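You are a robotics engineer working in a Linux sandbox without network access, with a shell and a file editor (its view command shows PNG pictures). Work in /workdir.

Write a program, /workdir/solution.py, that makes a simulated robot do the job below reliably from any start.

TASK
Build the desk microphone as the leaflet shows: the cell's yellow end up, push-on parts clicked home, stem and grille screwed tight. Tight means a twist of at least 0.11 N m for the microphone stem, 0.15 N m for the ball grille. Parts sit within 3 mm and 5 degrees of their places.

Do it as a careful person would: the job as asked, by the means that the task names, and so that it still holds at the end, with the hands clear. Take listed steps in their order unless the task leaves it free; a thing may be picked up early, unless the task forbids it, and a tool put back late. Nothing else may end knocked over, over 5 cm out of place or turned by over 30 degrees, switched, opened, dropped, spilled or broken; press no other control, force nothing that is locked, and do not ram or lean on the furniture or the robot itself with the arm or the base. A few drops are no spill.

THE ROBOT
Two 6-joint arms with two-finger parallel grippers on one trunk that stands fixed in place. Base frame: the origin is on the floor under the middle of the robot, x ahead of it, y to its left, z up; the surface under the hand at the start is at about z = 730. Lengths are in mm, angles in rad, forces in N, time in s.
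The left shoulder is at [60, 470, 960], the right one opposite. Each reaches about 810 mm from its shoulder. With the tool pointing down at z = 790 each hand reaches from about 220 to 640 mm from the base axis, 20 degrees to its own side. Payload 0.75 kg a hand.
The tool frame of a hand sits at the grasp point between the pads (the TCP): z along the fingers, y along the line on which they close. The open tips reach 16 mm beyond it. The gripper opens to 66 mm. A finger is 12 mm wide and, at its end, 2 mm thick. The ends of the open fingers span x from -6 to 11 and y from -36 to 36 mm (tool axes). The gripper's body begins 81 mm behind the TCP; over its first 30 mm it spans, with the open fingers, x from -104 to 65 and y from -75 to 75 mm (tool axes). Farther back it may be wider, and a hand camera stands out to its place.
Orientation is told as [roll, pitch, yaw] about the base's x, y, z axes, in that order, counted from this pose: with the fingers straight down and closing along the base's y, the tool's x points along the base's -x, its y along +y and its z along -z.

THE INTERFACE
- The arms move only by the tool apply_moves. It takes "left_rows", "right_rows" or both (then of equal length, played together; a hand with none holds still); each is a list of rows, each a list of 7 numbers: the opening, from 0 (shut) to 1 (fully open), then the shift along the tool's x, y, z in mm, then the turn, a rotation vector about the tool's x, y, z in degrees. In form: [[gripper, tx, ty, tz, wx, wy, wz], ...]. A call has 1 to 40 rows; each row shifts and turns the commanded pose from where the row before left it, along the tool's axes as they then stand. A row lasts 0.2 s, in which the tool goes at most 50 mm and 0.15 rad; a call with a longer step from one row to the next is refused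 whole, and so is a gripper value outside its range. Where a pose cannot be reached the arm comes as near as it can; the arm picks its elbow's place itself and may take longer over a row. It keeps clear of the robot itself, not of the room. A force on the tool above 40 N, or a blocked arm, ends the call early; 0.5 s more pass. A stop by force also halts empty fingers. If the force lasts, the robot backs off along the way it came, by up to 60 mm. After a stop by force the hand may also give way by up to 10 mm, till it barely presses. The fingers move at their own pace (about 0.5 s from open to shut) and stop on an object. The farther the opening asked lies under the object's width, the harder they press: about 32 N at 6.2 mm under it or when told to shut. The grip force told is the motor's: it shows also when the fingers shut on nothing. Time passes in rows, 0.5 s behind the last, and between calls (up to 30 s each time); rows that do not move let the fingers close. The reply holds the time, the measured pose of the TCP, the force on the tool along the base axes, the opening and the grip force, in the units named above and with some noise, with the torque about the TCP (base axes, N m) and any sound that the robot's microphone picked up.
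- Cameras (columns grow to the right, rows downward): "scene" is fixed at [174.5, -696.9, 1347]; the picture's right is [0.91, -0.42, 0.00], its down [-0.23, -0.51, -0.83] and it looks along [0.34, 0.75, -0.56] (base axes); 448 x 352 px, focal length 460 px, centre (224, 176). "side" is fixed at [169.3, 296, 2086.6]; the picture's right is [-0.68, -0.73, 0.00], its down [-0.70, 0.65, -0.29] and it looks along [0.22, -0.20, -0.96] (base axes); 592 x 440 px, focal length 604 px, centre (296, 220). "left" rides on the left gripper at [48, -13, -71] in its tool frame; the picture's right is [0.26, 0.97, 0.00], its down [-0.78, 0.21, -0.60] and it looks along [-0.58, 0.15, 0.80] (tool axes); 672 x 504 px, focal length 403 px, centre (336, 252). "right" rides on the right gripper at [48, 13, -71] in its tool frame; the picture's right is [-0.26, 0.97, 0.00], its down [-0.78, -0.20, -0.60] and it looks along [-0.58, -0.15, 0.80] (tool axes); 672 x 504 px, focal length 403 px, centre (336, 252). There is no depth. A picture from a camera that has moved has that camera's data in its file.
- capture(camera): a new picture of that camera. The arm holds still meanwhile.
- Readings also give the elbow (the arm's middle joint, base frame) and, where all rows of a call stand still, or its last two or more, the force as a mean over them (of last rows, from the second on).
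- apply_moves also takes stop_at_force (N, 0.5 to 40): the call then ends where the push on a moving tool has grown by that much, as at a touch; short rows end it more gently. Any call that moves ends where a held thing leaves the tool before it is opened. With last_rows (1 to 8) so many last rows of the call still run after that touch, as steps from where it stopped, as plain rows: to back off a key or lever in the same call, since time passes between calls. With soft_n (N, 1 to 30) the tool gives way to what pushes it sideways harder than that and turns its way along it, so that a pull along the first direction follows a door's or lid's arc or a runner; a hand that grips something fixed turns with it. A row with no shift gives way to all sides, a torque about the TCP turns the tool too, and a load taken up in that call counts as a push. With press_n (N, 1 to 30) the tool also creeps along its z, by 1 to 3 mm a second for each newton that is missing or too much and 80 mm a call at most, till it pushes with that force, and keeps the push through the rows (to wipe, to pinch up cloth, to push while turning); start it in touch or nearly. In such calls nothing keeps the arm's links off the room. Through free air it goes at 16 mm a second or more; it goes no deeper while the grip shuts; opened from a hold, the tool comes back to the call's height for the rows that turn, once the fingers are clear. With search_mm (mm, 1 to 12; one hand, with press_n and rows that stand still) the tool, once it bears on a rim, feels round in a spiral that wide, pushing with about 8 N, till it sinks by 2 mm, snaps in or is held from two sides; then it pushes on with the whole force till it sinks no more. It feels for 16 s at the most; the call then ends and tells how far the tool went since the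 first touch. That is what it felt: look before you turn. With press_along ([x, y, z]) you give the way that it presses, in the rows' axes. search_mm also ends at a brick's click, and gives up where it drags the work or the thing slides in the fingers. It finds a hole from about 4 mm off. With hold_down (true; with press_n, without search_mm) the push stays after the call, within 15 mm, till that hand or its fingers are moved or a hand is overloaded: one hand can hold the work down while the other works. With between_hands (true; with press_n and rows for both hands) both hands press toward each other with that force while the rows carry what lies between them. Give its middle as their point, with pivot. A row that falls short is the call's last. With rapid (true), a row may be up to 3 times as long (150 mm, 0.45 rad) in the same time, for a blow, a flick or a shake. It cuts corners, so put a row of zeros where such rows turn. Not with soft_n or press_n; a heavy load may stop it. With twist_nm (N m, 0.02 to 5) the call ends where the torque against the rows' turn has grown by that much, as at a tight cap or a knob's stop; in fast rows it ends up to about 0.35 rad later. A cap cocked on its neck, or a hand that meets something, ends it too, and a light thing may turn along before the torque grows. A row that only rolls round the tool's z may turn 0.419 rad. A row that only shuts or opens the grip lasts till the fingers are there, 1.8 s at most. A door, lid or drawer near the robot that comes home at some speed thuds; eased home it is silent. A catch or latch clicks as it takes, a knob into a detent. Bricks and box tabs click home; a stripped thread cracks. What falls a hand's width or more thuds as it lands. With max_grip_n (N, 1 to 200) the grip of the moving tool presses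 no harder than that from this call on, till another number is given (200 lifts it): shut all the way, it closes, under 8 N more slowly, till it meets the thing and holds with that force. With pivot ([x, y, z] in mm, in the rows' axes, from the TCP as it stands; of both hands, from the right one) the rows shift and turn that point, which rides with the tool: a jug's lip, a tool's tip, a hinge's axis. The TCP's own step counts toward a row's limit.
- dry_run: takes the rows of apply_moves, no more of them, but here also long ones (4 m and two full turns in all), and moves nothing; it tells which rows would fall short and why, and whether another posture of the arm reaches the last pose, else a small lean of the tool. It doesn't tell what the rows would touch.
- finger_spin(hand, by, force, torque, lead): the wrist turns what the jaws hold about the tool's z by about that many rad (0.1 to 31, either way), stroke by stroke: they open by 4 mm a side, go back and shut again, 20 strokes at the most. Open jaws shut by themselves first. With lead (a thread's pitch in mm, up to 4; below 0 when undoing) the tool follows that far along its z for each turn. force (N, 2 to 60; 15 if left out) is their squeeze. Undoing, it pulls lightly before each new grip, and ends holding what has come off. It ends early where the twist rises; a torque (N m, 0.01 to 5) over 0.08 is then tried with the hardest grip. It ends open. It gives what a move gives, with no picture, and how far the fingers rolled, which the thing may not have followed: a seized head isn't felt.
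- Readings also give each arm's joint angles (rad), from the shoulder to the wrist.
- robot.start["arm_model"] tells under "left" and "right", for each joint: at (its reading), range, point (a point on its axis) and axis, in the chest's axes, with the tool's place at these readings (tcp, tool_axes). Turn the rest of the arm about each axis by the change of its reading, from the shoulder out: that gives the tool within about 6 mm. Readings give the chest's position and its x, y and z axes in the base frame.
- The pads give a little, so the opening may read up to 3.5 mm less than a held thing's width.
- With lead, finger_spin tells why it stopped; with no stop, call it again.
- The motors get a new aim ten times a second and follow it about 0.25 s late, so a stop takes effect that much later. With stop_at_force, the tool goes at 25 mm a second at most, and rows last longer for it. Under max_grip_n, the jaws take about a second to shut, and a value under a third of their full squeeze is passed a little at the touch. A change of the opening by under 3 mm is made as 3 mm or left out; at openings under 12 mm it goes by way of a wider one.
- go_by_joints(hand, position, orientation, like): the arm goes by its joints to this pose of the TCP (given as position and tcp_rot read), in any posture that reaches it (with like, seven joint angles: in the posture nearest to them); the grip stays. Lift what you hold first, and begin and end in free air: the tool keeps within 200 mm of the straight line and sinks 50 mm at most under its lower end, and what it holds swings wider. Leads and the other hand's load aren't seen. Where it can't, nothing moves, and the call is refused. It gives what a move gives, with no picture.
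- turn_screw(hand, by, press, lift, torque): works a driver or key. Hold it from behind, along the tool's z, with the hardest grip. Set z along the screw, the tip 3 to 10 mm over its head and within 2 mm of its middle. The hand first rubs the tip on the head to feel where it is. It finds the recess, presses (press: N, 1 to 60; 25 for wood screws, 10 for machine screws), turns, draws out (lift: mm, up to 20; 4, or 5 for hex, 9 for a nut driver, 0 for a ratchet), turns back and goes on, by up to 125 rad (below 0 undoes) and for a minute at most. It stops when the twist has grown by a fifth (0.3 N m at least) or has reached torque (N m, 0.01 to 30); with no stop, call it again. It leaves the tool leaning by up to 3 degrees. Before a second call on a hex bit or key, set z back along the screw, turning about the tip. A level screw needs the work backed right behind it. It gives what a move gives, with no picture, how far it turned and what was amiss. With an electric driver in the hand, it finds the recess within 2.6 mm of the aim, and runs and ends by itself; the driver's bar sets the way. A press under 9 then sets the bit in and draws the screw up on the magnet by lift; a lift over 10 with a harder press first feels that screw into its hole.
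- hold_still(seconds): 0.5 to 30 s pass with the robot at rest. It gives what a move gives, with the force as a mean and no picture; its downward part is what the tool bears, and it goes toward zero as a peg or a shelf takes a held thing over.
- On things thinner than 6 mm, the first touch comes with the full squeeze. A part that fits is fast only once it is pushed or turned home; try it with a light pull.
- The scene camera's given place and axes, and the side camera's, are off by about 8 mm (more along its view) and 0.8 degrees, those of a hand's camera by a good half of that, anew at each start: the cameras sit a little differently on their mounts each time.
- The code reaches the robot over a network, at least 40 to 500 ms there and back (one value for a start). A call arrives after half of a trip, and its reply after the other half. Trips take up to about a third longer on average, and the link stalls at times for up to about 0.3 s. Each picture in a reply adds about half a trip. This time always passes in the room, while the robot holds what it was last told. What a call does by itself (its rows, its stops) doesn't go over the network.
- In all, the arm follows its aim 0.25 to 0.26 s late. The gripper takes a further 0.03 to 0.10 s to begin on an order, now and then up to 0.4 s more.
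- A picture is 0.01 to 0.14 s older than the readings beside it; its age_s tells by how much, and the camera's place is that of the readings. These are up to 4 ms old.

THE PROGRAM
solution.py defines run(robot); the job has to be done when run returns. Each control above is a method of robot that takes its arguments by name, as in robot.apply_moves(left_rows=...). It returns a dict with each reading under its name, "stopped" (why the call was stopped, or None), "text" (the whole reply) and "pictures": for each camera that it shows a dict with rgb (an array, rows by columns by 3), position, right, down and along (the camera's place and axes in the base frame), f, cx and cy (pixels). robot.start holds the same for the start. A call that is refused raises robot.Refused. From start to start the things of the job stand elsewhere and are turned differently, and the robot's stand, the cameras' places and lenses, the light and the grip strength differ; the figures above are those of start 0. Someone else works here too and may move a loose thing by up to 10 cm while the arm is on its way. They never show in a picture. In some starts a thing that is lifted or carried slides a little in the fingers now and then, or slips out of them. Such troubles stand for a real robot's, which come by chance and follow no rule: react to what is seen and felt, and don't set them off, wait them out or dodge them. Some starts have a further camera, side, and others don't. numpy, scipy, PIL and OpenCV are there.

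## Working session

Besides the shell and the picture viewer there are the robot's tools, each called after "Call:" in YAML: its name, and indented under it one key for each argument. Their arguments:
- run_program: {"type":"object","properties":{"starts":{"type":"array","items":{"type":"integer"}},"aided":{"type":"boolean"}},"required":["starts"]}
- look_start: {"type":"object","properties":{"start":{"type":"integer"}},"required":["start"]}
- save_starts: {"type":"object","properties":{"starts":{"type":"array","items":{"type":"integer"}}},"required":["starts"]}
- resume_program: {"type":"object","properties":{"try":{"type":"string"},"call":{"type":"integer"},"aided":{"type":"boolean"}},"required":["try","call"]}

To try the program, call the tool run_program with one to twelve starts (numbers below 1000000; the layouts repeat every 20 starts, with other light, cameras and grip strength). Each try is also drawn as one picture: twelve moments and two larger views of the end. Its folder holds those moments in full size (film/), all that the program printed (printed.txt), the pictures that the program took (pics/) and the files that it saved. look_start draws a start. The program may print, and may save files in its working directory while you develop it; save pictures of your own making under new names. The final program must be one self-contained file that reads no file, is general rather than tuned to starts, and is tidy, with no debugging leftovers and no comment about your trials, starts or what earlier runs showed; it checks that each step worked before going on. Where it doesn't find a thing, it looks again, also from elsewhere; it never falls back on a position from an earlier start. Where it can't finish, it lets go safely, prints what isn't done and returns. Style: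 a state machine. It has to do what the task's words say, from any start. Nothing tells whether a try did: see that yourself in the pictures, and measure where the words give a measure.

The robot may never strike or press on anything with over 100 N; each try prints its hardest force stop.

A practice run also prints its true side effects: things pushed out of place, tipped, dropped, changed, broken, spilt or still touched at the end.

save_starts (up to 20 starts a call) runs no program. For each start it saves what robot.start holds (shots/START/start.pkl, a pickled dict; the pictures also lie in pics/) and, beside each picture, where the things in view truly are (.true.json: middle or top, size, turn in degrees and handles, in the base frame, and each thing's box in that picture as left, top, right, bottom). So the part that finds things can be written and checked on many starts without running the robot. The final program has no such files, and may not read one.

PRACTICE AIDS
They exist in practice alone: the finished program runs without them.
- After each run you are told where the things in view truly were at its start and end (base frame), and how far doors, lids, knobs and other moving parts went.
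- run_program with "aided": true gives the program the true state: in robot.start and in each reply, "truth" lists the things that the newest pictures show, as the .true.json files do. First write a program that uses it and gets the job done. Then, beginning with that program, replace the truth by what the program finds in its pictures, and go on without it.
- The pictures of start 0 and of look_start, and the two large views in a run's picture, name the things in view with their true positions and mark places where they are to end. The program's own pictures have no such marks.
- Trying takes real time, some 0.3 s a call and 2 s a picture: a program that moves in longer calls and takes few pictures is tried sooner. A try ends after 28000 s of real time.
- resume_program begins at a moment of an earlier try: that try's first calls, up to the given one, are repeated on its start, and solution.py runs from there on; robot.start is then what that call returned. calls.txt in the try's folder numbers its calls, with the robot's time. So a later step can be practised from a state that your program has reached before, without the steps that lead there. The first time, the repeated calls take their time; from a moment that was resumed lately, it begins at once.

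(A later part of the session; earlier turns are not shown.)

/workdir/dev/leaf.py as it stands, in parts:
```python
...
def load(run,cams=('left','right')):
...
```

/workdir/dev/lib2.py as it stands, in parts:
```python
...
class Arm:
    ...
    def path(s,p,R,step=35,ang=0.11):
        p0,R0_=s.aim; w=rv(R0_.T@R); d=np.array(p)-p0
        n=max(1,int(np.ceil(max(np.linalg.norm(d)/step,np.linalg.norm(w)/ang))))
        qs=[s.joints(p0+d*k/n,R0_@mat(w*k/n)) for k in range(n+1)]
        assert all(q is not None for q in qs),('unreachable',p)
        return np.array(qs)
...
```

```bash
cd /workdir && cat src/*.py > solution.py && python -c "import ast;ast.parse(open('solution.py').read())" && awk 'length>120' solution.py | wc -l && cp solution.py dev/clean_073.py && md5sum solution.py && diff dev/clean_068.py solution.py
```

```text
0
b3abfc03a904126bdb4639abcd558250  solution.py
479,480c479,480
<     def edge_field(self, blur, tint):
<         """Each pixel's edge direction (as a doubled angle), scaled to 1 on the ridge of an edge.
---
>     def edge_field(self, uv, blur, tint):
>         """The edge direction (as a doubled angle) at these pixels, scaled to 1 on the ridge of an edge.
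491,492c491,493
<             self.fields[blur, tint] = np.dstack([(xx - yy) / ridge, 2 * xy / ridge])
<         return self.fields[blur, tint]
---
>             field = np.dstack([(xx - yy) / ridge, 2 * xy / ridge])
>             self.fields[blur, tint] = np.uint8(127 * field + 128.5)         # as bytes, to spare memory
>         return (sample(self.fields[blur, tint], uv) - np.float32(128)) / 127
818c819
<                 field = sample(view.edge_field(blur, tint), view.project(rim @ turns + shifts))
---
>                 field = view.edge_field(view.project(rim @ turns + shifts), blur, tint)
1399a1401,1410
>     def at_brink(self):
>         """A loose part that lies where a short roll would take it off the mat, and that can be fetched from there."""
>         for thing in sorted(self.besides(*self.fitted), key=lambda thing: -thing.shape.radius):
>             on_mat = thing.lying and thing.middle[2] > BOARD_Z + thing.shape.radius / 2
>             roll = 2 * thing.shape.radius * np.cross(UP, thing.pose.R[:, 2])
>             margin = self.board.inset[grid_cell(thing.middle + np.array([roll, -roll]))].min()
>             if on_mat and margin < GRID_STEP and self.plan(thing, ("stand", "lay")):
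>                 return thing.name
>         return None
> 
1693c1704
<         """Decides what comes next: clearing the base's way, drawing it up, or the next part."""
---
>         """Decides what comes next: securing a part, clearing the base's way, drawing it up, or the next part."""
1698a1710,1712
>         self.name, self.kinds = None if self.done else world.at_brink(), ("stand", "lay")
>         if self.name:
>             return self.fetch
1700c1714
<             self.name, self.kinds = world.blocker(), ("stand", "lay")
---
>             self.name = world.blocker()
```

Call:
run_program:
  starts: [3010,4010,4001,4014,4008,4012,4013,4016,4011,4019,4007,4030]

```text
start 3010: the program ran to its end; ended at 1091 s after 777 calls; force stops 0; side effects: none; picture: runs/073_start3010/film.png
truly, at the start (base frame, mm): microphone cell middle [291.0, -49.0, 765.0], turned -151.0 degrees; channel colour ring middle [514.0, -197.0, 745.0], turned 98.0 degrees; gain wheel knob middle [508.0, 201.0, 748.0], turned -97.0 degrees; talk button cap middle [388.0, 398.0, 748.0], turned 66.0 degrees; microphone stem middle [525.0, 347.0, 750.0], turned 126.0 degrees; microphone barrel middle [427.0, 472.0, 756.0], turned 171.0 degrees; ball grille middle [351.0, -242.0, 768.0], turned -13.0 degrees; microphone capsule middle [392.0, -59.0, 753.0], turned -141.0 degrees; microphone base middle [423.0, 100.0, 758.0], turned -90.0 degrees; microphone work board middle [478.0, 100.0, 750.0], turned -90.0 degrees; microphone leaflet middle [642.0, 100.0, 873.0], turned -90.0 degrees
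truly, at the end (base frame, mm): microphone cell middle [347.0, 61.0, 893.0], turned 159.0 degrees; channel colour ring middle [346.0, 61.0, 889.0], turned -165.0 degrees; gain wheel knob middle [299.0, 86.0, 774.0], turned 54.0 degrees; talk button cap middle [302.0, 30.0, 773.0], turned 124.0 degrees; microphone stem middle [347.0, 60.0, 800.0], turned -155.0 degrees; microphone barrel middle [347.0, 61.0, 868.0], turned -8.0 degrees; ball grille middle [347.0, 61.0, 922.0], turned -93.0 degrees; microphone capsule middle [347.0, 61.0, 918.0], turned -130.0 degrees
The microphone is built.

start 4010: the program ran to its end; ended at 1129 s after 839 calls; force stops 0; side effects: none; picture: runs/073_start4010/film.png
truly, at the start (base frame, mm): microphone cell middle [291.0, -49.0, 765.0], turned -151.0 degrees; channel colour ring middle [514.0, -197.0, 745.0], turned 98.0 degrees; gain wheel knob middle [508.0, 201.0, 748.0], turned -97.0 degrees; talk button cap middle [388.0, 398.0, 748.0], turned 66.0 degrees; microphone stem middle [525.0, 347.0, 750.0], turned 126.0 degrees; microphone barrel middle [427.0, 472.0, 756.0], turned 171.0 degrees; ball grille middle [351.0, -242.0, 768.0], turned -13.0 degrees; microphone capsule middle [392.0, -59.0, 753.0], turned -141.0 degrees; microphone base middle [423.0, 100.0, 758.0], turned -90.0 degrees; microphone work board middle [478.0, 100.0, 750.0], turned -90.0 degrees; microphone leaflet middle [642.0, 100.0, 873.0], turned -90.0 degrees
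truly, at the end (base frame, mm): microphone cell middle [351.0, 67.0, 893.0], turned -88.0 degrees; channel colour ring middle [351.0, 67.0, 889.0], turned -156.0 degrees; gain wheel knob middle [303.0, 91.0, 774.0], turned 42.0 degrees; talk button cap middle [306.0, 35.0, 773.0], turned 93.0 degrees; microphone stem middle [351.0, 65.0, 800.0], turned -145.0 degrees; microphone barrel middle [351.0, 66.0, 868.0], turned 13.0 degrees; ball grille middle [351.0, 67.0, 922.0], turned 129.0 degrees; microphone capsule middle [351.0, 67.0, 918.0], turned -61.0 degrees
The microphone is built.

start 4001: the program ran to its end; ended at 1119 s after 900 calls; force stops 0; side effects: none; picture: runs/073_start4001/film.png
truly, at the start (base frame, mm): microphone cell middle [501.0, -209.0, 765.0], turned -35.0 degrees; channel colour ring middle [339.0, -434.0, 745.0], turned 14.0 degrees; gain wheel knob middle [424.0, 266.0, 748.0], turned -56.0 degrees; talk button cap middle [378.0, 150.0, 748.0], turned 151.0 degrees; microphone stem middle [535.0, 208.0, 750.0], turned -117.0 degrees; microphone barrel middle [303.0, 257.0, 756.0], turned -4.0 degrees; ball grille middle [315.0, -235.0, 768.0], turned -74.0 degrees; microphone capsule middle [293.0, -88.0, 753.0], turned 137.0 degrees; microphone base middle [423.0, -100.0, 758.0], turned -90.0 degrees; microphone work board middle [478.0, -100.0, 750.0], turned -90.0 degrees; microphone leaflet middle [642.0, -100.0, 873.0], turned -90.0 degrees
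truly, at the end (base frame, mm): microphone cell middle [333.0, 60.0, 894.0], turned 108.0 degrees; channel colour ring middle [333.0, 60.0, 890.0], turned -131.0 degrees; gain wheel knob middle [301.0, 18.0, 774.0], turned -145.0 degrees; talk button cap middle [356.0, 11.0, 773.0], turned 136.0 degrees; microphone stem middle [334.0, 60.0, 800.0], turned 32.0 degrees; microphone barrel middle [334.0, 60.0, 868.0], turned -12.0 degrees; ball grille middle [333.0, 60.0, 922.0], turned 23.0 degrees; microphone capsule middle [333.0, 60.0, 918.0], turned 116.0 degrees
The microphone is built.

start 4014: the program ran to its end; ended at 1279 s after 910 calls; force stops 0; side effects: none; picture: runs/073_start4014/film.png
truly, at the start (base frame, mm): microphone cell middle [391.0, -169.0, 765.0], turned 46.0 degrees; channel colour ring middle [325.0, -312.0, 745.0], turned -117.0 degrees; gain wheel knob middle [453.0, 54.0, 748.0], turned -38.0 degrees; talk button cap middle [490.0, 109.0, 748.0], turned -164.0 degrees; microphone stem middle [399.0, 149.0, 750.0], turned -162.0 degrees; microphone barrel middle [438.0, 312.0, 756.0], turned 52.0 degrees; ball grille middle [537.0, -313.0, 768.0], turned 97.0 degrees; microphone capsule middle [486.0, -399.0, 753.0], turned -9.0 degrees; microphone base middle [423.0, -50.0, 758.0], turned -90.0 degrees; microphone work board middle [478.0, -50.0, 750.0], turned -90.0 degrees; microphone leaflet middle [642.0, -50.0, 873.0], turned -90.0 degrees
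truly, at the end (base frame, mm): microphone cell middle [297.0, 52.0, 894.0], turned 165.0 degrees; channel colour ring middle [297.0, 53.0, 890.0], turned 79.0 degrees; gain wheel knob middle [245.0, 43.0, 774.0], turned -145.0 degrees; talk button cap middle [281.0, 0.0, 773.0], turned -179.0 degrees; microphone stem middle [298.0, 52.0, 800.0], turned -17.0 degrees; microphone barrel middle [297.0, 52.0, 868.0], turned 36.0 degrees; ball grille middle [297.0, 52.0, 923.0], turned 68.0 degrees; microphone capsule middle [297.0, 52.0, 919.0], turned -101.0 degrees
The microphone is built.

start 4008: the program ran to its end; ended at 1213 s after 925 calls; force stops 0; side effects: none; picture: runs/073_start4008/film.png
truly, at the start (base frame, mm): microphone cell middle [422.0, -274.0, 765.0], turned -163.0 degrees; channel colour ring middle [307.0, -46.0, 745.0], turned 21.0 degrees; gain wheel knob middle [374.0, 242.0, 748.0], turned 15.0 degrees; talk button cap middle [316.0, 81.0, 748.0], turned 116.0 degrees; microphone stem middle [302.0, 349.0, 750.0], turned 125.0 degrees; microphone barrel middle [469.0, 441.0, 756.0], turned -153.0 degrees; ball grille middle [505.0, -196.0, 768.0], turned 141.0 degrees; microphone capsule middle [486.0, -269.0, 753.0], turned 73.0 degrees; microphone base middle [423.0, 100.0, 758.0], turned -90.0 degrees; microphone work board middle [478.0, 100.0, 750.0], turned -90.0 degrees; microphone leaflet middle [642.0, 100.0, 873.0], turned -90.0 degrees
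truly, at the end (base frame, mm): microphone cell middle [306.0, 79.0, 893.0], turned -40.0 degrees; channel colour ring middle [306.0, 79.0, 889.0], turned -83.0 degrees; gain wheel knob middle [258.0, 102.0, 774.0], turned 64.0 degrees; talk button cap middle [262.0, 47.0, 773.0], turned -5.0 degrees; microphone stem middle [306.0, 78.0, 800.0], turned 6.0 degrees; microphone barrel middle [306.0, 78.0, 868.0], turned 55.0 degrees; ball grille middle [305.0, 78.0, 922.0], turned -130.0 degrees; microphone capsule middle [305.0, 78.0, 918.0], turned 31.0 degrees; microphone base middle [284.0, 76.0, 758.0], turned -86.0 degrees
The microphone is built.

start 4012: the program ran to its end; ended at 1322 s after 977 calls; force stops 0; side effects: none; picture: runs/073_start4012/film.png
truly, at the start (base frame, mm): microphone cell middle [485.0, -333.0, 765.0], turned -21.0 degrees; channel colour ring middle [562.0, -311.0, 745.0], turned -43.0 degrees; gain wheel knob middle [418.0, -5.0, 748.0], turned -123.0 degrees; talk button cap middle [436.0, 127.0, 748.0], turned -21.0 degrees; microphone stem middle [560.0, 368.0, 750.0], turned -7.0 degrees; microphone barrel middle [521.0, 152.0, 756.0], turned -161.0 degrees; ball grille middle [552.0, -191.0, 768.0], turned 124.0 degrees; microphone capsule middle [390.0, -319.0, 753.0], turned 180.0 degrees; microphone base middle [523.0, 0.0, 758.0], turned -90.0 degrees; microphone work board middle [578.0, 0.0, 750.0], turned -90.0 degrees; microphone leaflet middle [742.0, 0.0, 873.0], turned -90.0 degrees
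truly, at the end (base frame, mm): microphone cell middle [399.0, 75.0, 893.0], turned -65.0 degrees; channel colour ring middle [399.0, 76.0, 890.0], turned -45.0 degrees; gain wheel knob middle [349.0, 95.0, 774.0], turned 72.0 degrees; talk button cap middle [359.0, 40.0, 773.0], turned -156.0 degrees; microphone stem middle [399.0, 76.0, 800.0], turned 32.0 degrees; microphone barrel middle [399.0, 75.0, 868.0], turned 35.0 degrees; ball grille middle [400.0, 75.0, 922.0], turned 87.0 degrees
The microphone is built.

start 4013: the program ran to its end; ended at 1143 s after 848 calls; force stops 0; side effects: none; picture: runs/073_start4013/film.png
truly, at the start (base frame, mm): microphone cell middle [349.0, -148.0, 765.0], turned -153.0 degrees; channel colour ring middle [360.0, -306.0, 745.0], turned -105.0 degrees; gain wheel knob middle [449.0, 193.0, 748.0], turned -168.0 degrees; talk button cap middle [292.0, 54.0, 748.0], turned 39.0 degrees; microphone stem middle [415.0, 326.0, 750.0], turned -127.0 degrees; microphone barrel middle [514.0, 198.0, 756.0], turned 2.0 degrees; ball grille middle [421.0, -216.0, 768.0], turned -36.0 degrees; microphone capsule middle [290.0, -332.0, 753.0], turned 92.0 degrees; microphone base middle [423.0, -50.0, 758.0], turned -90.0 degrees; microphone work board middle [478.0, -50.0, 750.0], turned -90.0 degrees; microphone leaflet middle [642.0, -50.0, 873.0], turned -90.0 degrees
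truly, at the end (base frame, mm): microphone cell middle [306.0, 46.0, 893.0], turned 12.0 degrees; channel colour ring middle [305.0, 46.0, 889.0], turned -110.0 degrees; gain wheel knob middle [252.0, 53.0, 774.0], turned 118.0 degrees; talk button cap middle [274.0, 1.0, 773.0], turned 0.0 degrees; microphone stem middle [305.0, 45.0, 800.0], turned -91.0 degrees; microphone barrel middle [305.0, 45.0, 868.0], turned 8.0 degrees; ball grille middle [306.0, 46.0, 922.0], turned -140.0 degrees; microphone capsule middle [306.0, 46.0, 918.0], turned -72.0 degrees
The microphone is built.

start 4016: the program ran to its end; ended at 1323 s after 855 calls; force stops 0; side effects: none; picture: runs/073_start4016/film.png
truly, at the start (base frame, mm): microphone cell middle [412.0, -210.0, 765.0], turned 104.0 degrees; channel colour ring middle [307.0, -265.0, 745.0], turned -109.0 degrees; gain wheel knob middle [340.0, 234.0, 748.0], turned 97.0 degrees; talk button cap middle [320.0, 369.0, 748.0], turned -23.0 degrees; microphone stem middle [419.0, 370.0, 750.0], turned 62.0 degrees; microphone barrel middle [398.0, 209.0, 756.0], turned -138.0 degrees; ball grille middle [417.0, -125.0, 768.0], turned 59.0 degrees; microphone capsule middle [348.0, -131.0, 753.0], turned 49.0 degrees; microphone base middle [423.0, 0.0, 758.0], turned -90.0 degrees; microphone work board middle [478.0, 0.0, 750.0], turned -90.0 degrees; microphone leaflet middle [642.0, 0.0, 873.0], turned -90.0 degrees
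truly, at the end (base frame, mm): microphone cell middle [307.0, 47.0, 893.0], turned 41.0 degrees; channel colour ring middle [307.0, 49.0, 889.0], turned 63.0 degrees; gain wheel knob middle [254.0, 56.0, 774.0], turned 143.0 degrees; talk button cap middle [274.0, 4.0, 773.0], turned -115.0 degrees; microphone stem middle [307.0, 47.0, 800.0], turned 17.0 degrees; microphone barrel middle [306.0, 47.0, 868.0], turned -72.0 degrees; ball grille middle [306.0, 47.0, 922.0], turned -5.0 degrees; microphone capsule middle [306.0, 47.0, 918.0], turned 164.0 degrees
The microphone is built.

start 4011: the program ran to its end; ended at 1288 s after 845 calls; force stops 0; side effects: none; picture: runs/073_start4011/film.png
truly, at the start (base frame, mm): microphone cell middle [466.0, -96.0, 765.0], turned 103.0 degrees; channel colour ring middle [497.0, -271.0, 745.0], turned 168.0 degrees; gain wheel knob middle [333.0, 108.0, 748.0], turned -64.0 degrees; talk button cap middle [298.0, 245.0, 748.0], turned 142.0 degrees; microphone stem middle [379.0, 137.0, 750.0], turned 169.0 degrees; microphone barrel middle [412.0, 305.0, 756.0], turned 50.0 degrees; ball grille middle [306.0, -217.0, 768.0], turned -7.0 degrees; microphone capsule middle [518.0, -322.0, 753.0], turned -51.0 degrees; microphone base middle [423.0, 0.0, 758.0], turned -90.0 degrees; microphone work board middle [478.0, 0.0, 750.0], turned -90.0 degrees; microphone leaflet middle [642.0, 0.0, 873.0], turned -90.0 degrees
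truly, at the end (base frame, mm): microphone cell middle [304.0, 39.0, 893.0], turned 135.0 degrees; channel colour ring middle [303.0, 39.0, 889.0], turned -73.0 degrees; gain wheel knob middle [255.0, 61.0, 774.0], turned 40.0 degrees; talk button cap middle [260.0, 6.0, 773.0], turned 69.0 degrees; microphone stem middle [303.0, 38.0, 800.0], turned 13.0 degrees; microphone barrel middle [303.0, 39.0, 868.0], turned 76.0 degrees; ball grille middle [304.0, 39.0, 922.0], turned -97.0 degrees
The microphone is built.

start 4019: the program ran to its end; ended at 1186 s after 924 calls; force stops 0; side effects: none; picture: runs/073_start4019/film.png
truly, at the start (base frame, mm): microphone cell middle [351.0, 60.0, 765.0], turned 163.0 degrees; channel colour ring middle [422.0, -234.0, 745.0], turned 149.0 degrees; gain wheel knob middle [374.0, 342.0, 741.0], turned 2.0 degrees; talk button cap middle [450.0, 184.0, 748.0], turned -153.0 degrees; microphone stem middle [508.0, 216.0, 750.0], turned 91.0 degrees; microphone barrel middle [429.0, 262.0, 756.0], turned 39.0 degrees; ball grille middle [505.0, -243.0, 768.0], turned -85.0 degrees; microphone capsule middle [405.0, -404.0, 753.0], turned 150.0 degrees; microphone base middle [423.0, -50.0, 758.0], turned -90.0 degrees; microphone work board middle [478.0, -50.0, 750.0], turned -90.0 degrees; microphone leaflet middle [642.0, -50.0, 873.0], turned -90.0 degrees
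truly, at the end (base frame, mm): microphone cell middle [295.0, 44.0, 893.0], turned -169.0 degrees; channel colour ring middle [295.0, 44.0, 889.0], turned 94.0 degrees; gain wheel knob middle [240.0, 43.0, 774.0], turned -29.0 degrees; talk button cap middle [270.0, -5.0, 773.0], turned -154.0 degrees; microphone stem middle [294.0, 44.0, 800.0], turned -1.0 degrees; microphone barrel middle [294.0, 44.0, 868.0], turned 64.0 degrees; ball grille middle [295.0, 44.0, 922.0], turned -5.0 degrees; microphone capsule middle [295.0, 44.0, 918.0], turned -30.0 degrees
The microphone is built.

start 4007: the program ran to its end; ended at 1134 s after 768 calls; force stops 0; side effects: none; picture: runs/073_start4007/film.png
truly, at the start (base frame, mm): microphone cell middle [273.0, -244.0, 765.0], turned -122.0 degrees; channel colour ring middle [443.0, -199.0, 745.0], turned 25.0 degrees; gain wheel knob middle [414.0, 202.0, 748.0], turned -178.0 degrees; talk button cap middle [380.0, 450.0, 748.0], turned 30.0 degrees; microphone stem middle [318.0, 462.0, 750.0], turned -161.0 degrees; microphone barrel middle [277.0, 254.0, 756.0], turned -166.0 degrees; ball grille middle [297.0, -23.0, 768.0], turned -120.0 degrees; microphone capsule middle [282.0, -139.0, 753.0], turned -119.0 degrees; microphone base middle [373.0, 100.0, 758.0], turned -90.0 degrees; microphone work board middle [428.0, 100.0, 750.0], turned -90.0 degrees; microphone leaflet middle [592.0, 100.0, 873.0], turned -90.0 degrees
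truly, at the end (base frame, mm): microphone cell middle [279.0, 101.0, 893.0], turned 146.0 degrees; channel colour ring middle [279.0, 100.0, 889.0], turned 5.0 degrees; gain wheel knob middle [231.0, 126.0, 774.0], turned -90.0 degrees; talk button cap middle [235.0, 70.0, 773.0], turned 74.0 degrees; microphone stem middle [279.0, 100.0, 800.0], turned -103.0 degrees; microphone barrel middle [279.0, 101.0, 868.0], turned 27.0 degrees; ball grille middle [280.0, 101.0, 922.0], turned 175.0 degrees; microphone capsule middle [280.0, 101.0, 918.0], turned 116.0 degrees; microphone base middle [257.0, 99.0, 758.0], turned -87.0 degrees
The microphone is built.

start 4030: the program ran to its end; ended at 1266 s after 951 calls; force stops 0; side effects: none; picture: runs/073_start4030/film.png
truly, at the start (base frame, mm): microphone cell middle [291.0, -49.0, 765.0], turned -151.0 degrees; channel colour ring middle [514.0, -197.0, 745.0], turned 98.0 degrees; gain wheel knob middle [508.0, 201.0, 748.0], turned -97.0 degrees; talk button cap middle [388.0, 398.0, 748.0], turned 66.0 degrees; microphone stem middle [525.0, 347.0, 750.0], turned 126.0 degrees; microphone barrel middle [427.0, 472.0, 756.0], turned 171.0 degrees; ball grille middle [351.0, -242.0, 768.0], turned -13.0 degrees; microphone capsule middle [392.0, -59.0, 753.0], turned -141.0 degrees; microphone base middle [423.0, 100.0, 758.0], turned -90.0 degrees; microphone work board middle [478.0, 100.0, 750.0], turned -90.0 degrees; microphone leaflet middle [642.0, 100.0, 873.0], turned -90.0 degrees
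truly, at the end (base frame, mm): microphone cell middle [348.0, 67.0, 893.0], turned -143.0 degrees; channel colour ring middle [347.0, 66.0, 889.0], turned -176.0 degrees; gain wheel knob middle [300.0, 92.0, 774.0], turned -79.0 degrees; talk button cap middle [303.0, 36.0, 773.0], turned 121.0 degrees; microphone stem middle [348.0, 66.0, 800.0], turned 50.0 degrees; microphone barrel middle [348.0, 66.0, 868.0], turned -32.0 degrees; ball grille middle [348.0, 67.0, 922.0], turned -125.0 degrees; microphone capsule middle [348.0, 67.0, 918.0], turned -161.0 degrees
The microphone is built.
```

```bash
cd /workdir && md5sum solution.py dev/clean_073.py && cat dev/surveys.py dev/cellpic.py dev/before.py dev/after.py && python dev/surveys.py 073
```

```text
b3abfc03a904126bdb4639abcd558250  solution.py
b3abfc03a904126bdb4639abcd558250  dev/clean_073.py
# lists the re-surveys (runs of high pictures) in clean runs
import sys,glob,json,os
for run in sorted(sum([glob.glob(f'/workdir/runs/{a}_*') for a in sys.argv[1:]],[])):
    fs=sorted(glob.glob(run+'/pics/*.json'),key=lambda f:int(os.path.basename(f).split('_')[0]))
    out=[]; row=[]
    for f in fs+[None]:
        high=False
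        if f:
            j=json.load(open(f)); n=int(os.path.basename(f).split('_')[0]); p=j.get('position') or j.get('camera',{}).get('position')
            high=p[2]>1050 and n>70
        if high: row.append(n)
        else:
            if len(row)>=6: out.append(f'{row[0]}({len(row)})')
            row=[]
    print(os.path.basename(run),len(fs),'pictures; surveys at',*out)
# contact sheet: for each run, the last picture in which the cell's yellow end shows over the ring
import sys,glob,cv2,numpy as np,os
def yellow(run,hue,sat,osat):
    for f in sorted(glob.glob(run+'/pics/*.png'),key=lambda f:-int(os.path.basename(f).split('_')[0])):
        im=cv2.imread(f); h=cv2.cvtColor(cv2.GaussianBlur(im,(5,5),0),cv2.COLOR_BGR2HSV)
        y=((h[...,0]>hue)&(h[...,0]<36)&(h[...,1]>sat)&(h[...,2]>125)).astype(np.uint8)
        o=((h[...,0]>5)&(h[...,0]<17)&(h[...,1]>osat)&(h[...,2]>80)).astype(np.uint8)
        n,l,s,c=cv2.connectedComponentsWithStats(y)
        for k in range(1,n):
            x0,y0=c[k].astype(int); w,hh,a=s[k,2:5]
            if 350<a<4000 and 0.6<w/hh<1.7 and a>0.5*w*hh and o[max(0,y0-90):y0+90,max(0,x0-90):x0+90].sum()>1000 and 60<x0<610 and 60<y0<444:
                return im,x0,y0,f
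ims=[]
for run in sorted(sum([glob.glob(f'/workdir/runs/{a}_*') for a in sys.argv[1:]],[])):
    pick=yellow(run,21,130,180) or yellow(run,19,110,150)
    if not pick: print(run,'none'); continue
    im,x0,y0,f=pick
    a=np.ascontiguousarray(cv2.getRectSubPix(im,(210,210),(float(x0),float(y0)-20))[::-1,::-1])
    cv2.putText(a,run.split('start')[-1]+' '+os.path.basename(f)[:-4],(3,14),0,0.5,(0,255,255)); ims.append(a)
while len(ims)%7: ims.append(ims[0]*0)
cv2.imwrite('/workdir/v/a.png',np.vstack([np.hstack(ims[r:r+7]) for r in range(0,len(ims),7)]))
import sys,glob,os,cv2,numpy as np
ev={123:[100],127:[135],130:[224],131:[171],136:[275,327],137:[237],139:[640,824],140:[107],157:[187],1002:[277],1003:[814],1004:[122,171],1006:[185,708],2009:[182],2010:[283,335],2012:[157],2014:[139],2016:[612],2017:[368],2018:[298]}
rows=[]
for s,ns in ev.items():
    run=[r for a in ('060','061','062','063','066','067') for r in glob.glob(f'/workdir/runs/{a}_start{s}')][0]
    fs=sorted(glob.glob(run+'/pics/*.png'),key=lambda f:int(os.path.basename(f).split('_')[0]))
    for n in ns:
        prev=[f for f in fs if int(os.path.basename(f).split('_')[0])<n][-5:]
        ims=[]
        for f in prev:
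            i=cv2.imread(f)[::-1,::-1].copy()
            i=cv2.resize(i,(376,282),interpolation=cv2.INTER_AREA)
            cv2.putText(i,f'{s} {os.path.basename(f)[:-4]} (survey {n})',(3,14),0,0.5,(0,255,255),1)
            ims.append(i)
        rows.append(np.hstack(ims))
        print(s,n,[os.path.basename(f)[:-4] for f in prev])
for k in range(0,len(rows),5):
    cv2.imwrite(f'/tmp/before{k//5}.png',np.vstack(rows[k:k+5]))
# where the hand looked just before and just after each re-survey
import sys,glob,os,json,cv2,numpy as np
ev={123:[100],127:[135],130:[224],131:[171],136:[275,327],137:[237],139:[640,824],140:[107],157:[187],1002:[277],1003:[814],1004:[122,171],1006:[185,708],2009:[182],2010:[283,335],2012:[157],2014:[139],2016:[612],2017:[368],2018:[298]}
num=lambda f:int(os.path.basename(f).split('_')[0])
def cam(f):
    j=json.load(open(f[:-4]+'.json')); j=j.get('camera',j); return j
rows=[]
for s,ns in ev.items():
    run=[r for a in ('060','061','062','063','066','067') for r in glob.glob(f'/workdir/runs/{a}_start{s}')][0]
    fs=sorted(glob.glob(run+'/pics/*.png'),key=num)
    for n in ns:
        prev=[f for f in fs if num(f)<n][-1:]
        rest=[f for f in fs if num(f)>=n]
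        k=next(i for i,f in enumerate(rest) if cam(f)['position'][2]<1040 and i>=5)
        nxt=rest[k:k+4]
        ims=[]
        for f in prev+nxt:
            i=cv2.imread(f)[::-1,::-1].copy()
            i=cv2.resize(i,(376,282),interpolation=cv2.INTER_AREA)
            cv2.putText(i,f'{s} {os.path.basename(f)[:-4]} (s{n}) {np.round(cam(f)["position"]).astype(int)}',(3,14),0,0.48,(0,255,255),1)
            ims.append(i)
        rows.append(np.hstack(ims))
for k in range(0,len(rows),5):
    cv2.imwrite(f'/tmp/after{k//5}.png',np.vstack(rows[k:k+5]))
073_start3010 108 pictures; surveys at
073_start4001 120 pictures; surveys at
073_start4007 108 pictures; surveys at
073_start4008 128 pictures; surveys at
073_start4010 120 pictures; surveys at 101(10)
073_start4011 116 pictures; surveys at
073_start4012 134 pictures; surveys at
073_start4013 116 pictures; surveys at
073_start4014 132 pictures; surveys at 295(10)
073_start4016 131 pictures; surveys at 678(10)
073_start4019 122 pictures; surveys at
073_start4030 145 pictures; surveys at 213(10) 737(10)
```

View /workdir/runs/073_start3010/film.png

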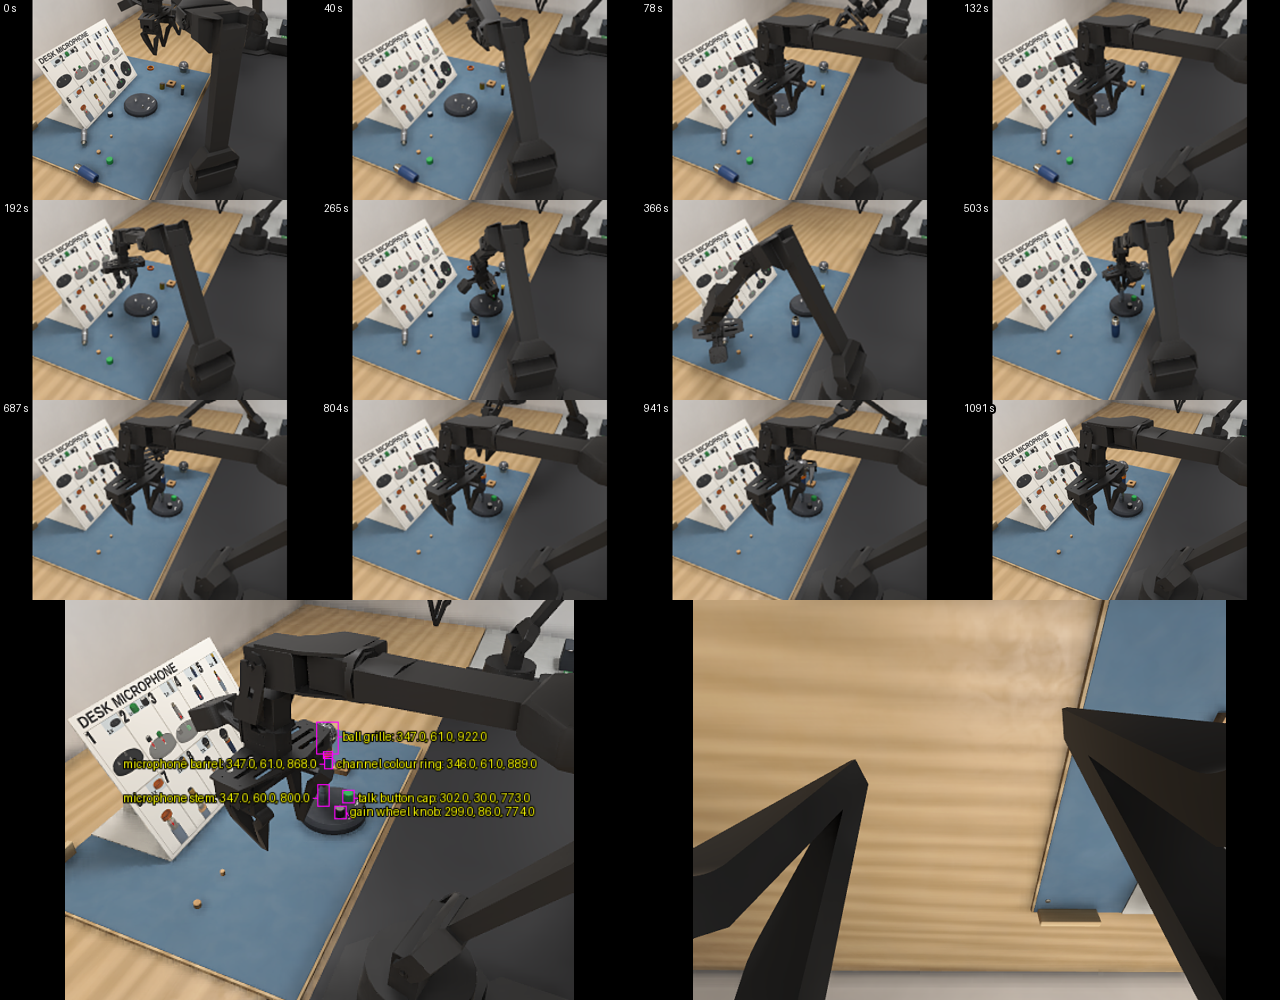

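```bash
cd /workdir && python dev/cellpic.py 073 && cp v/a.png v/cells073.png && cat > dev/events.py <<'EOF'
# pictures before and after each re-survey: events.py run start:call ...
import sys,glob,os,json,cv2,numpy as np
num=lambda f:int(os.path.basename(f).split('_')[0])
def cam(f):
    j=json.load(open(f[:-4]+'.json')); return j.get('camera',j)
rows=[]
for ev in sys.argv[2:]:
    s,n=map(int,ev.split(':')); fs=sorted(glob.glob(f'/workdir/runs/{sys.argv[1]}_start{s}/pics/*.png'),key=num)
    prev=[f for f in fs if num(f)<n][-3:]; rest=[f for f in fs if num(f)>=n]
    k=next(i for i,f in enumerate(rest) if cam(f)['position'][2]<1040 and i>=5)
    ims=[]
    for f in prev+rest[k:k+2]:
        i=cv2.resize(cv2.imread(f)[::-1,::-1].copy(),(376,282),interpolation=cv2.INTER_AREA)
        cv2.putText(i,f'{s} {os.path.basename(f)[:-4]} (s{n}) {np.round(cam(f)["position"]).astype(int)}',(3,14),0,0.48,(0,255,255),1); ims.append(i)
    rows.append(np.hstack(ims))
cv2.imwrite('/workdir/v/events.png',np.vstack(rows))
EOF
python dev/events.py 073 4010:101 4014:295 4016:678 4030:213 4030:737
```

```text
(no output)
```

View /workdir/v/cells073.png

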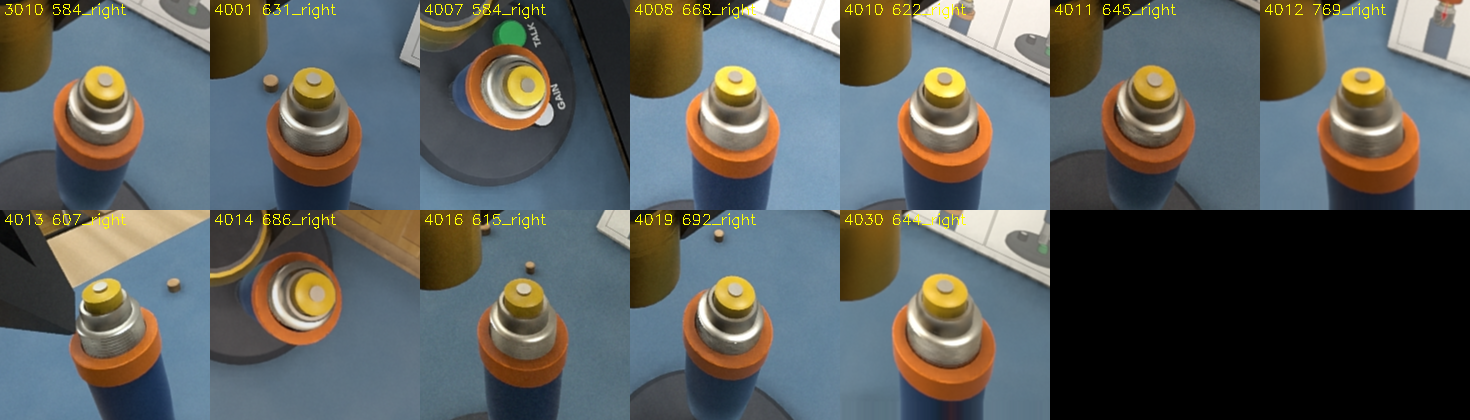

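View /workdir/v/events.png

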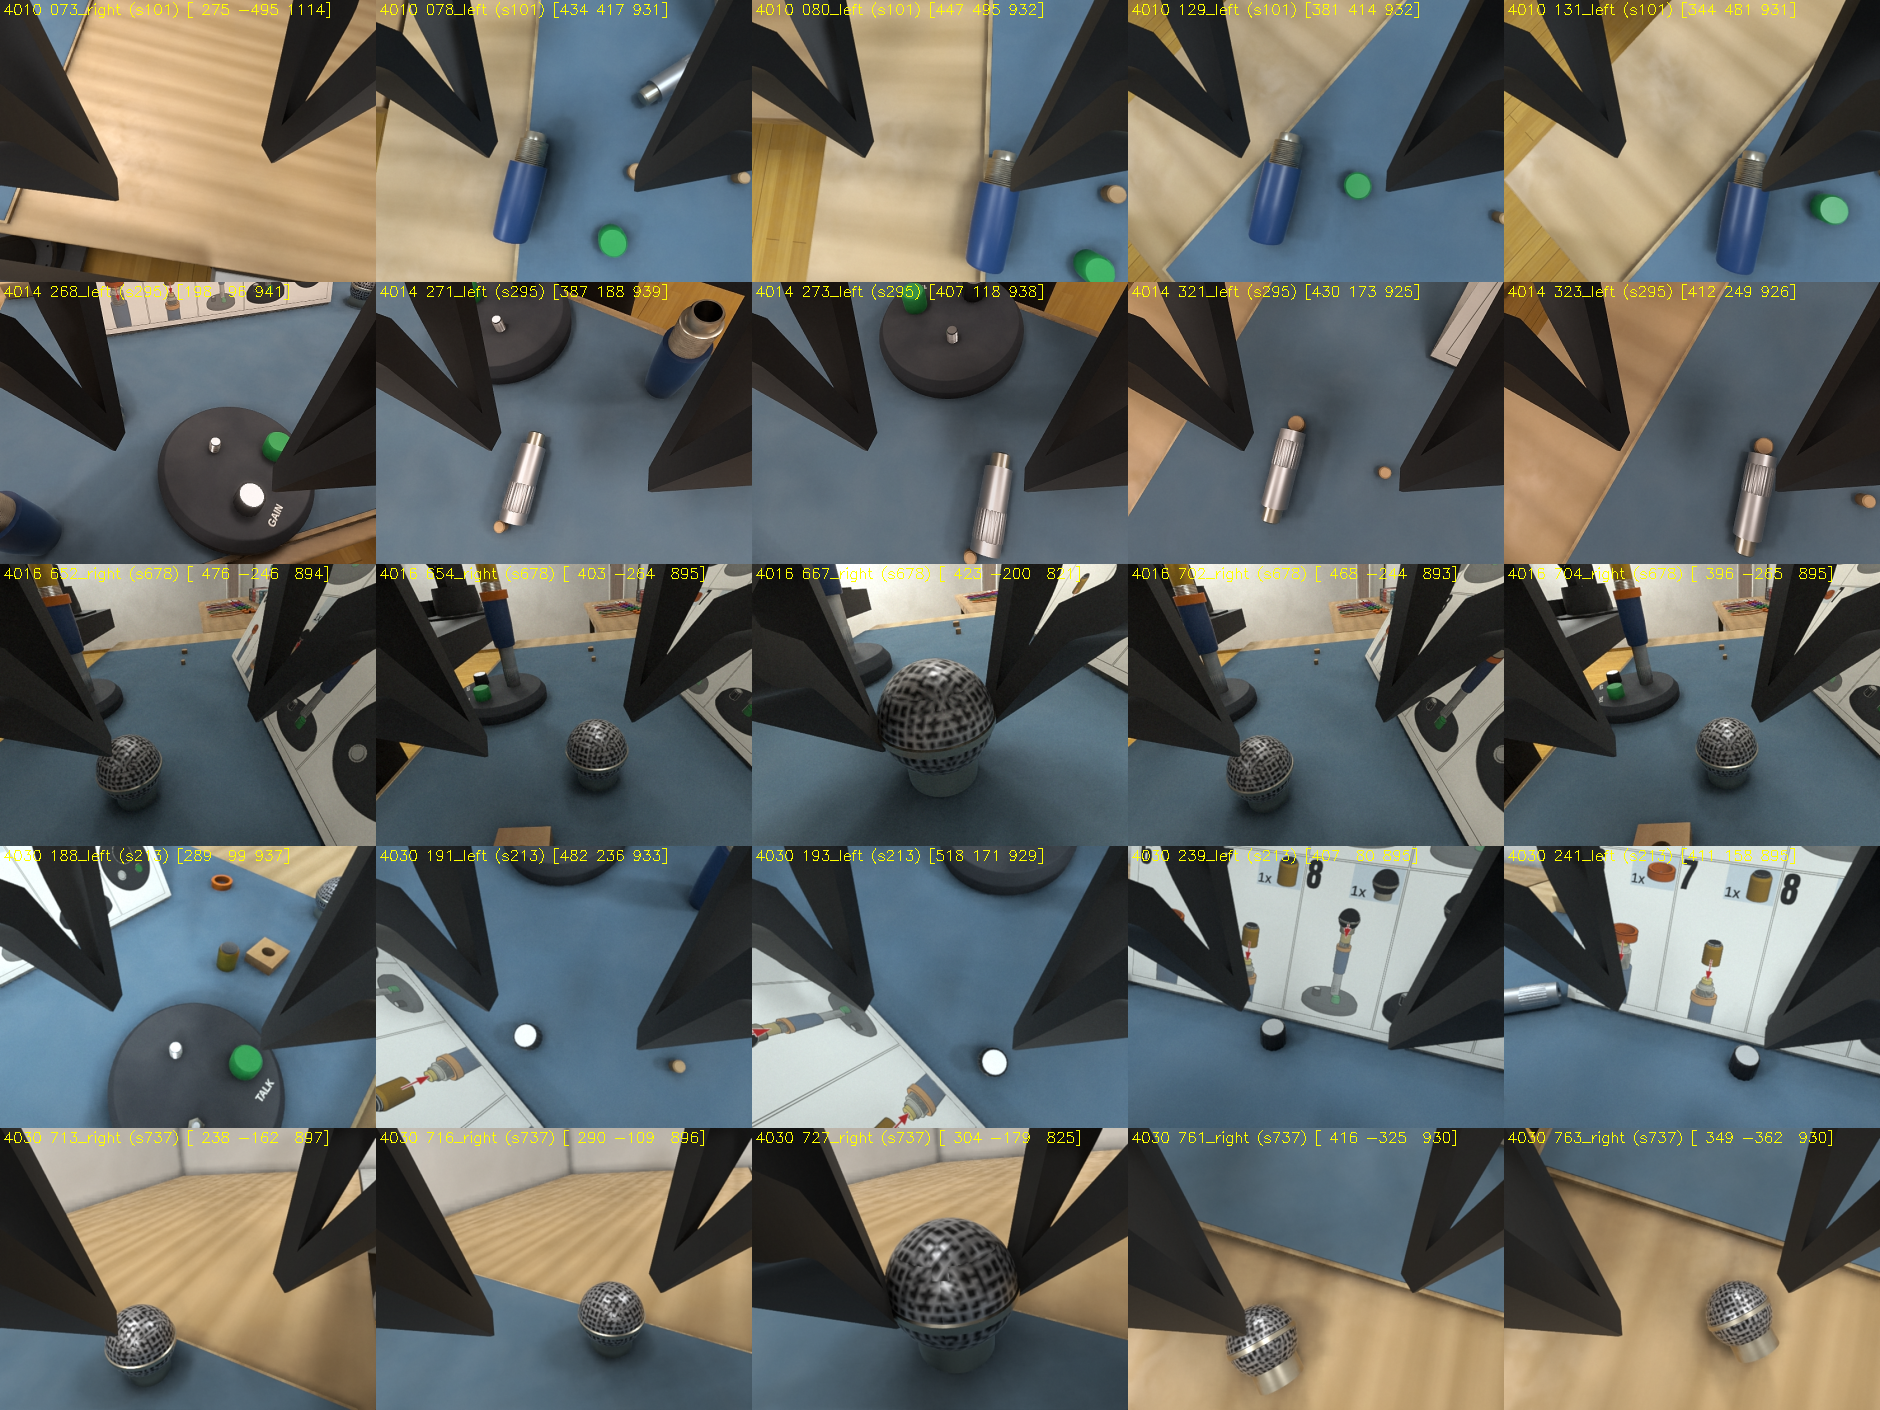

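```bash
cd /workdir && cat > dev/capspic.py <<'EOF'
# the pictures in which the grille is brought over the barrel, and the last looks at the finished microphone
import sys,glob,os,json,cv2,numpy as np
num=lambda f:int(os.path.basename(f).split('_')[0])
rows=[]
for run in sys.argv[1:]:
    fs=sorted(glob.glob(f'/workdir/runs/{run}/pics/*.png'),key=num)[-20:]
    ims=[]
    for f in fs:
        i=cv2.resize(cv2.imread(f)[::-1,::-1].copy(),(188,141),interpolation=cv2.INTER_AREA)
        cv2.putText(i,f'{run[-4:]} {os.path.basename(f)[:-4]}',(3,12),0,0.4,(0,255,255),1); ims.append(i)
    rows+=[np.hstack(ims[:10]),np.hstack(ims[10:])]
cv2.imwrite('/workdir/v/caps.png',np.vstack(rows))
EOF
python dev/capspic.py 073_start4011 073_start4012
```

```text
(no output)
```

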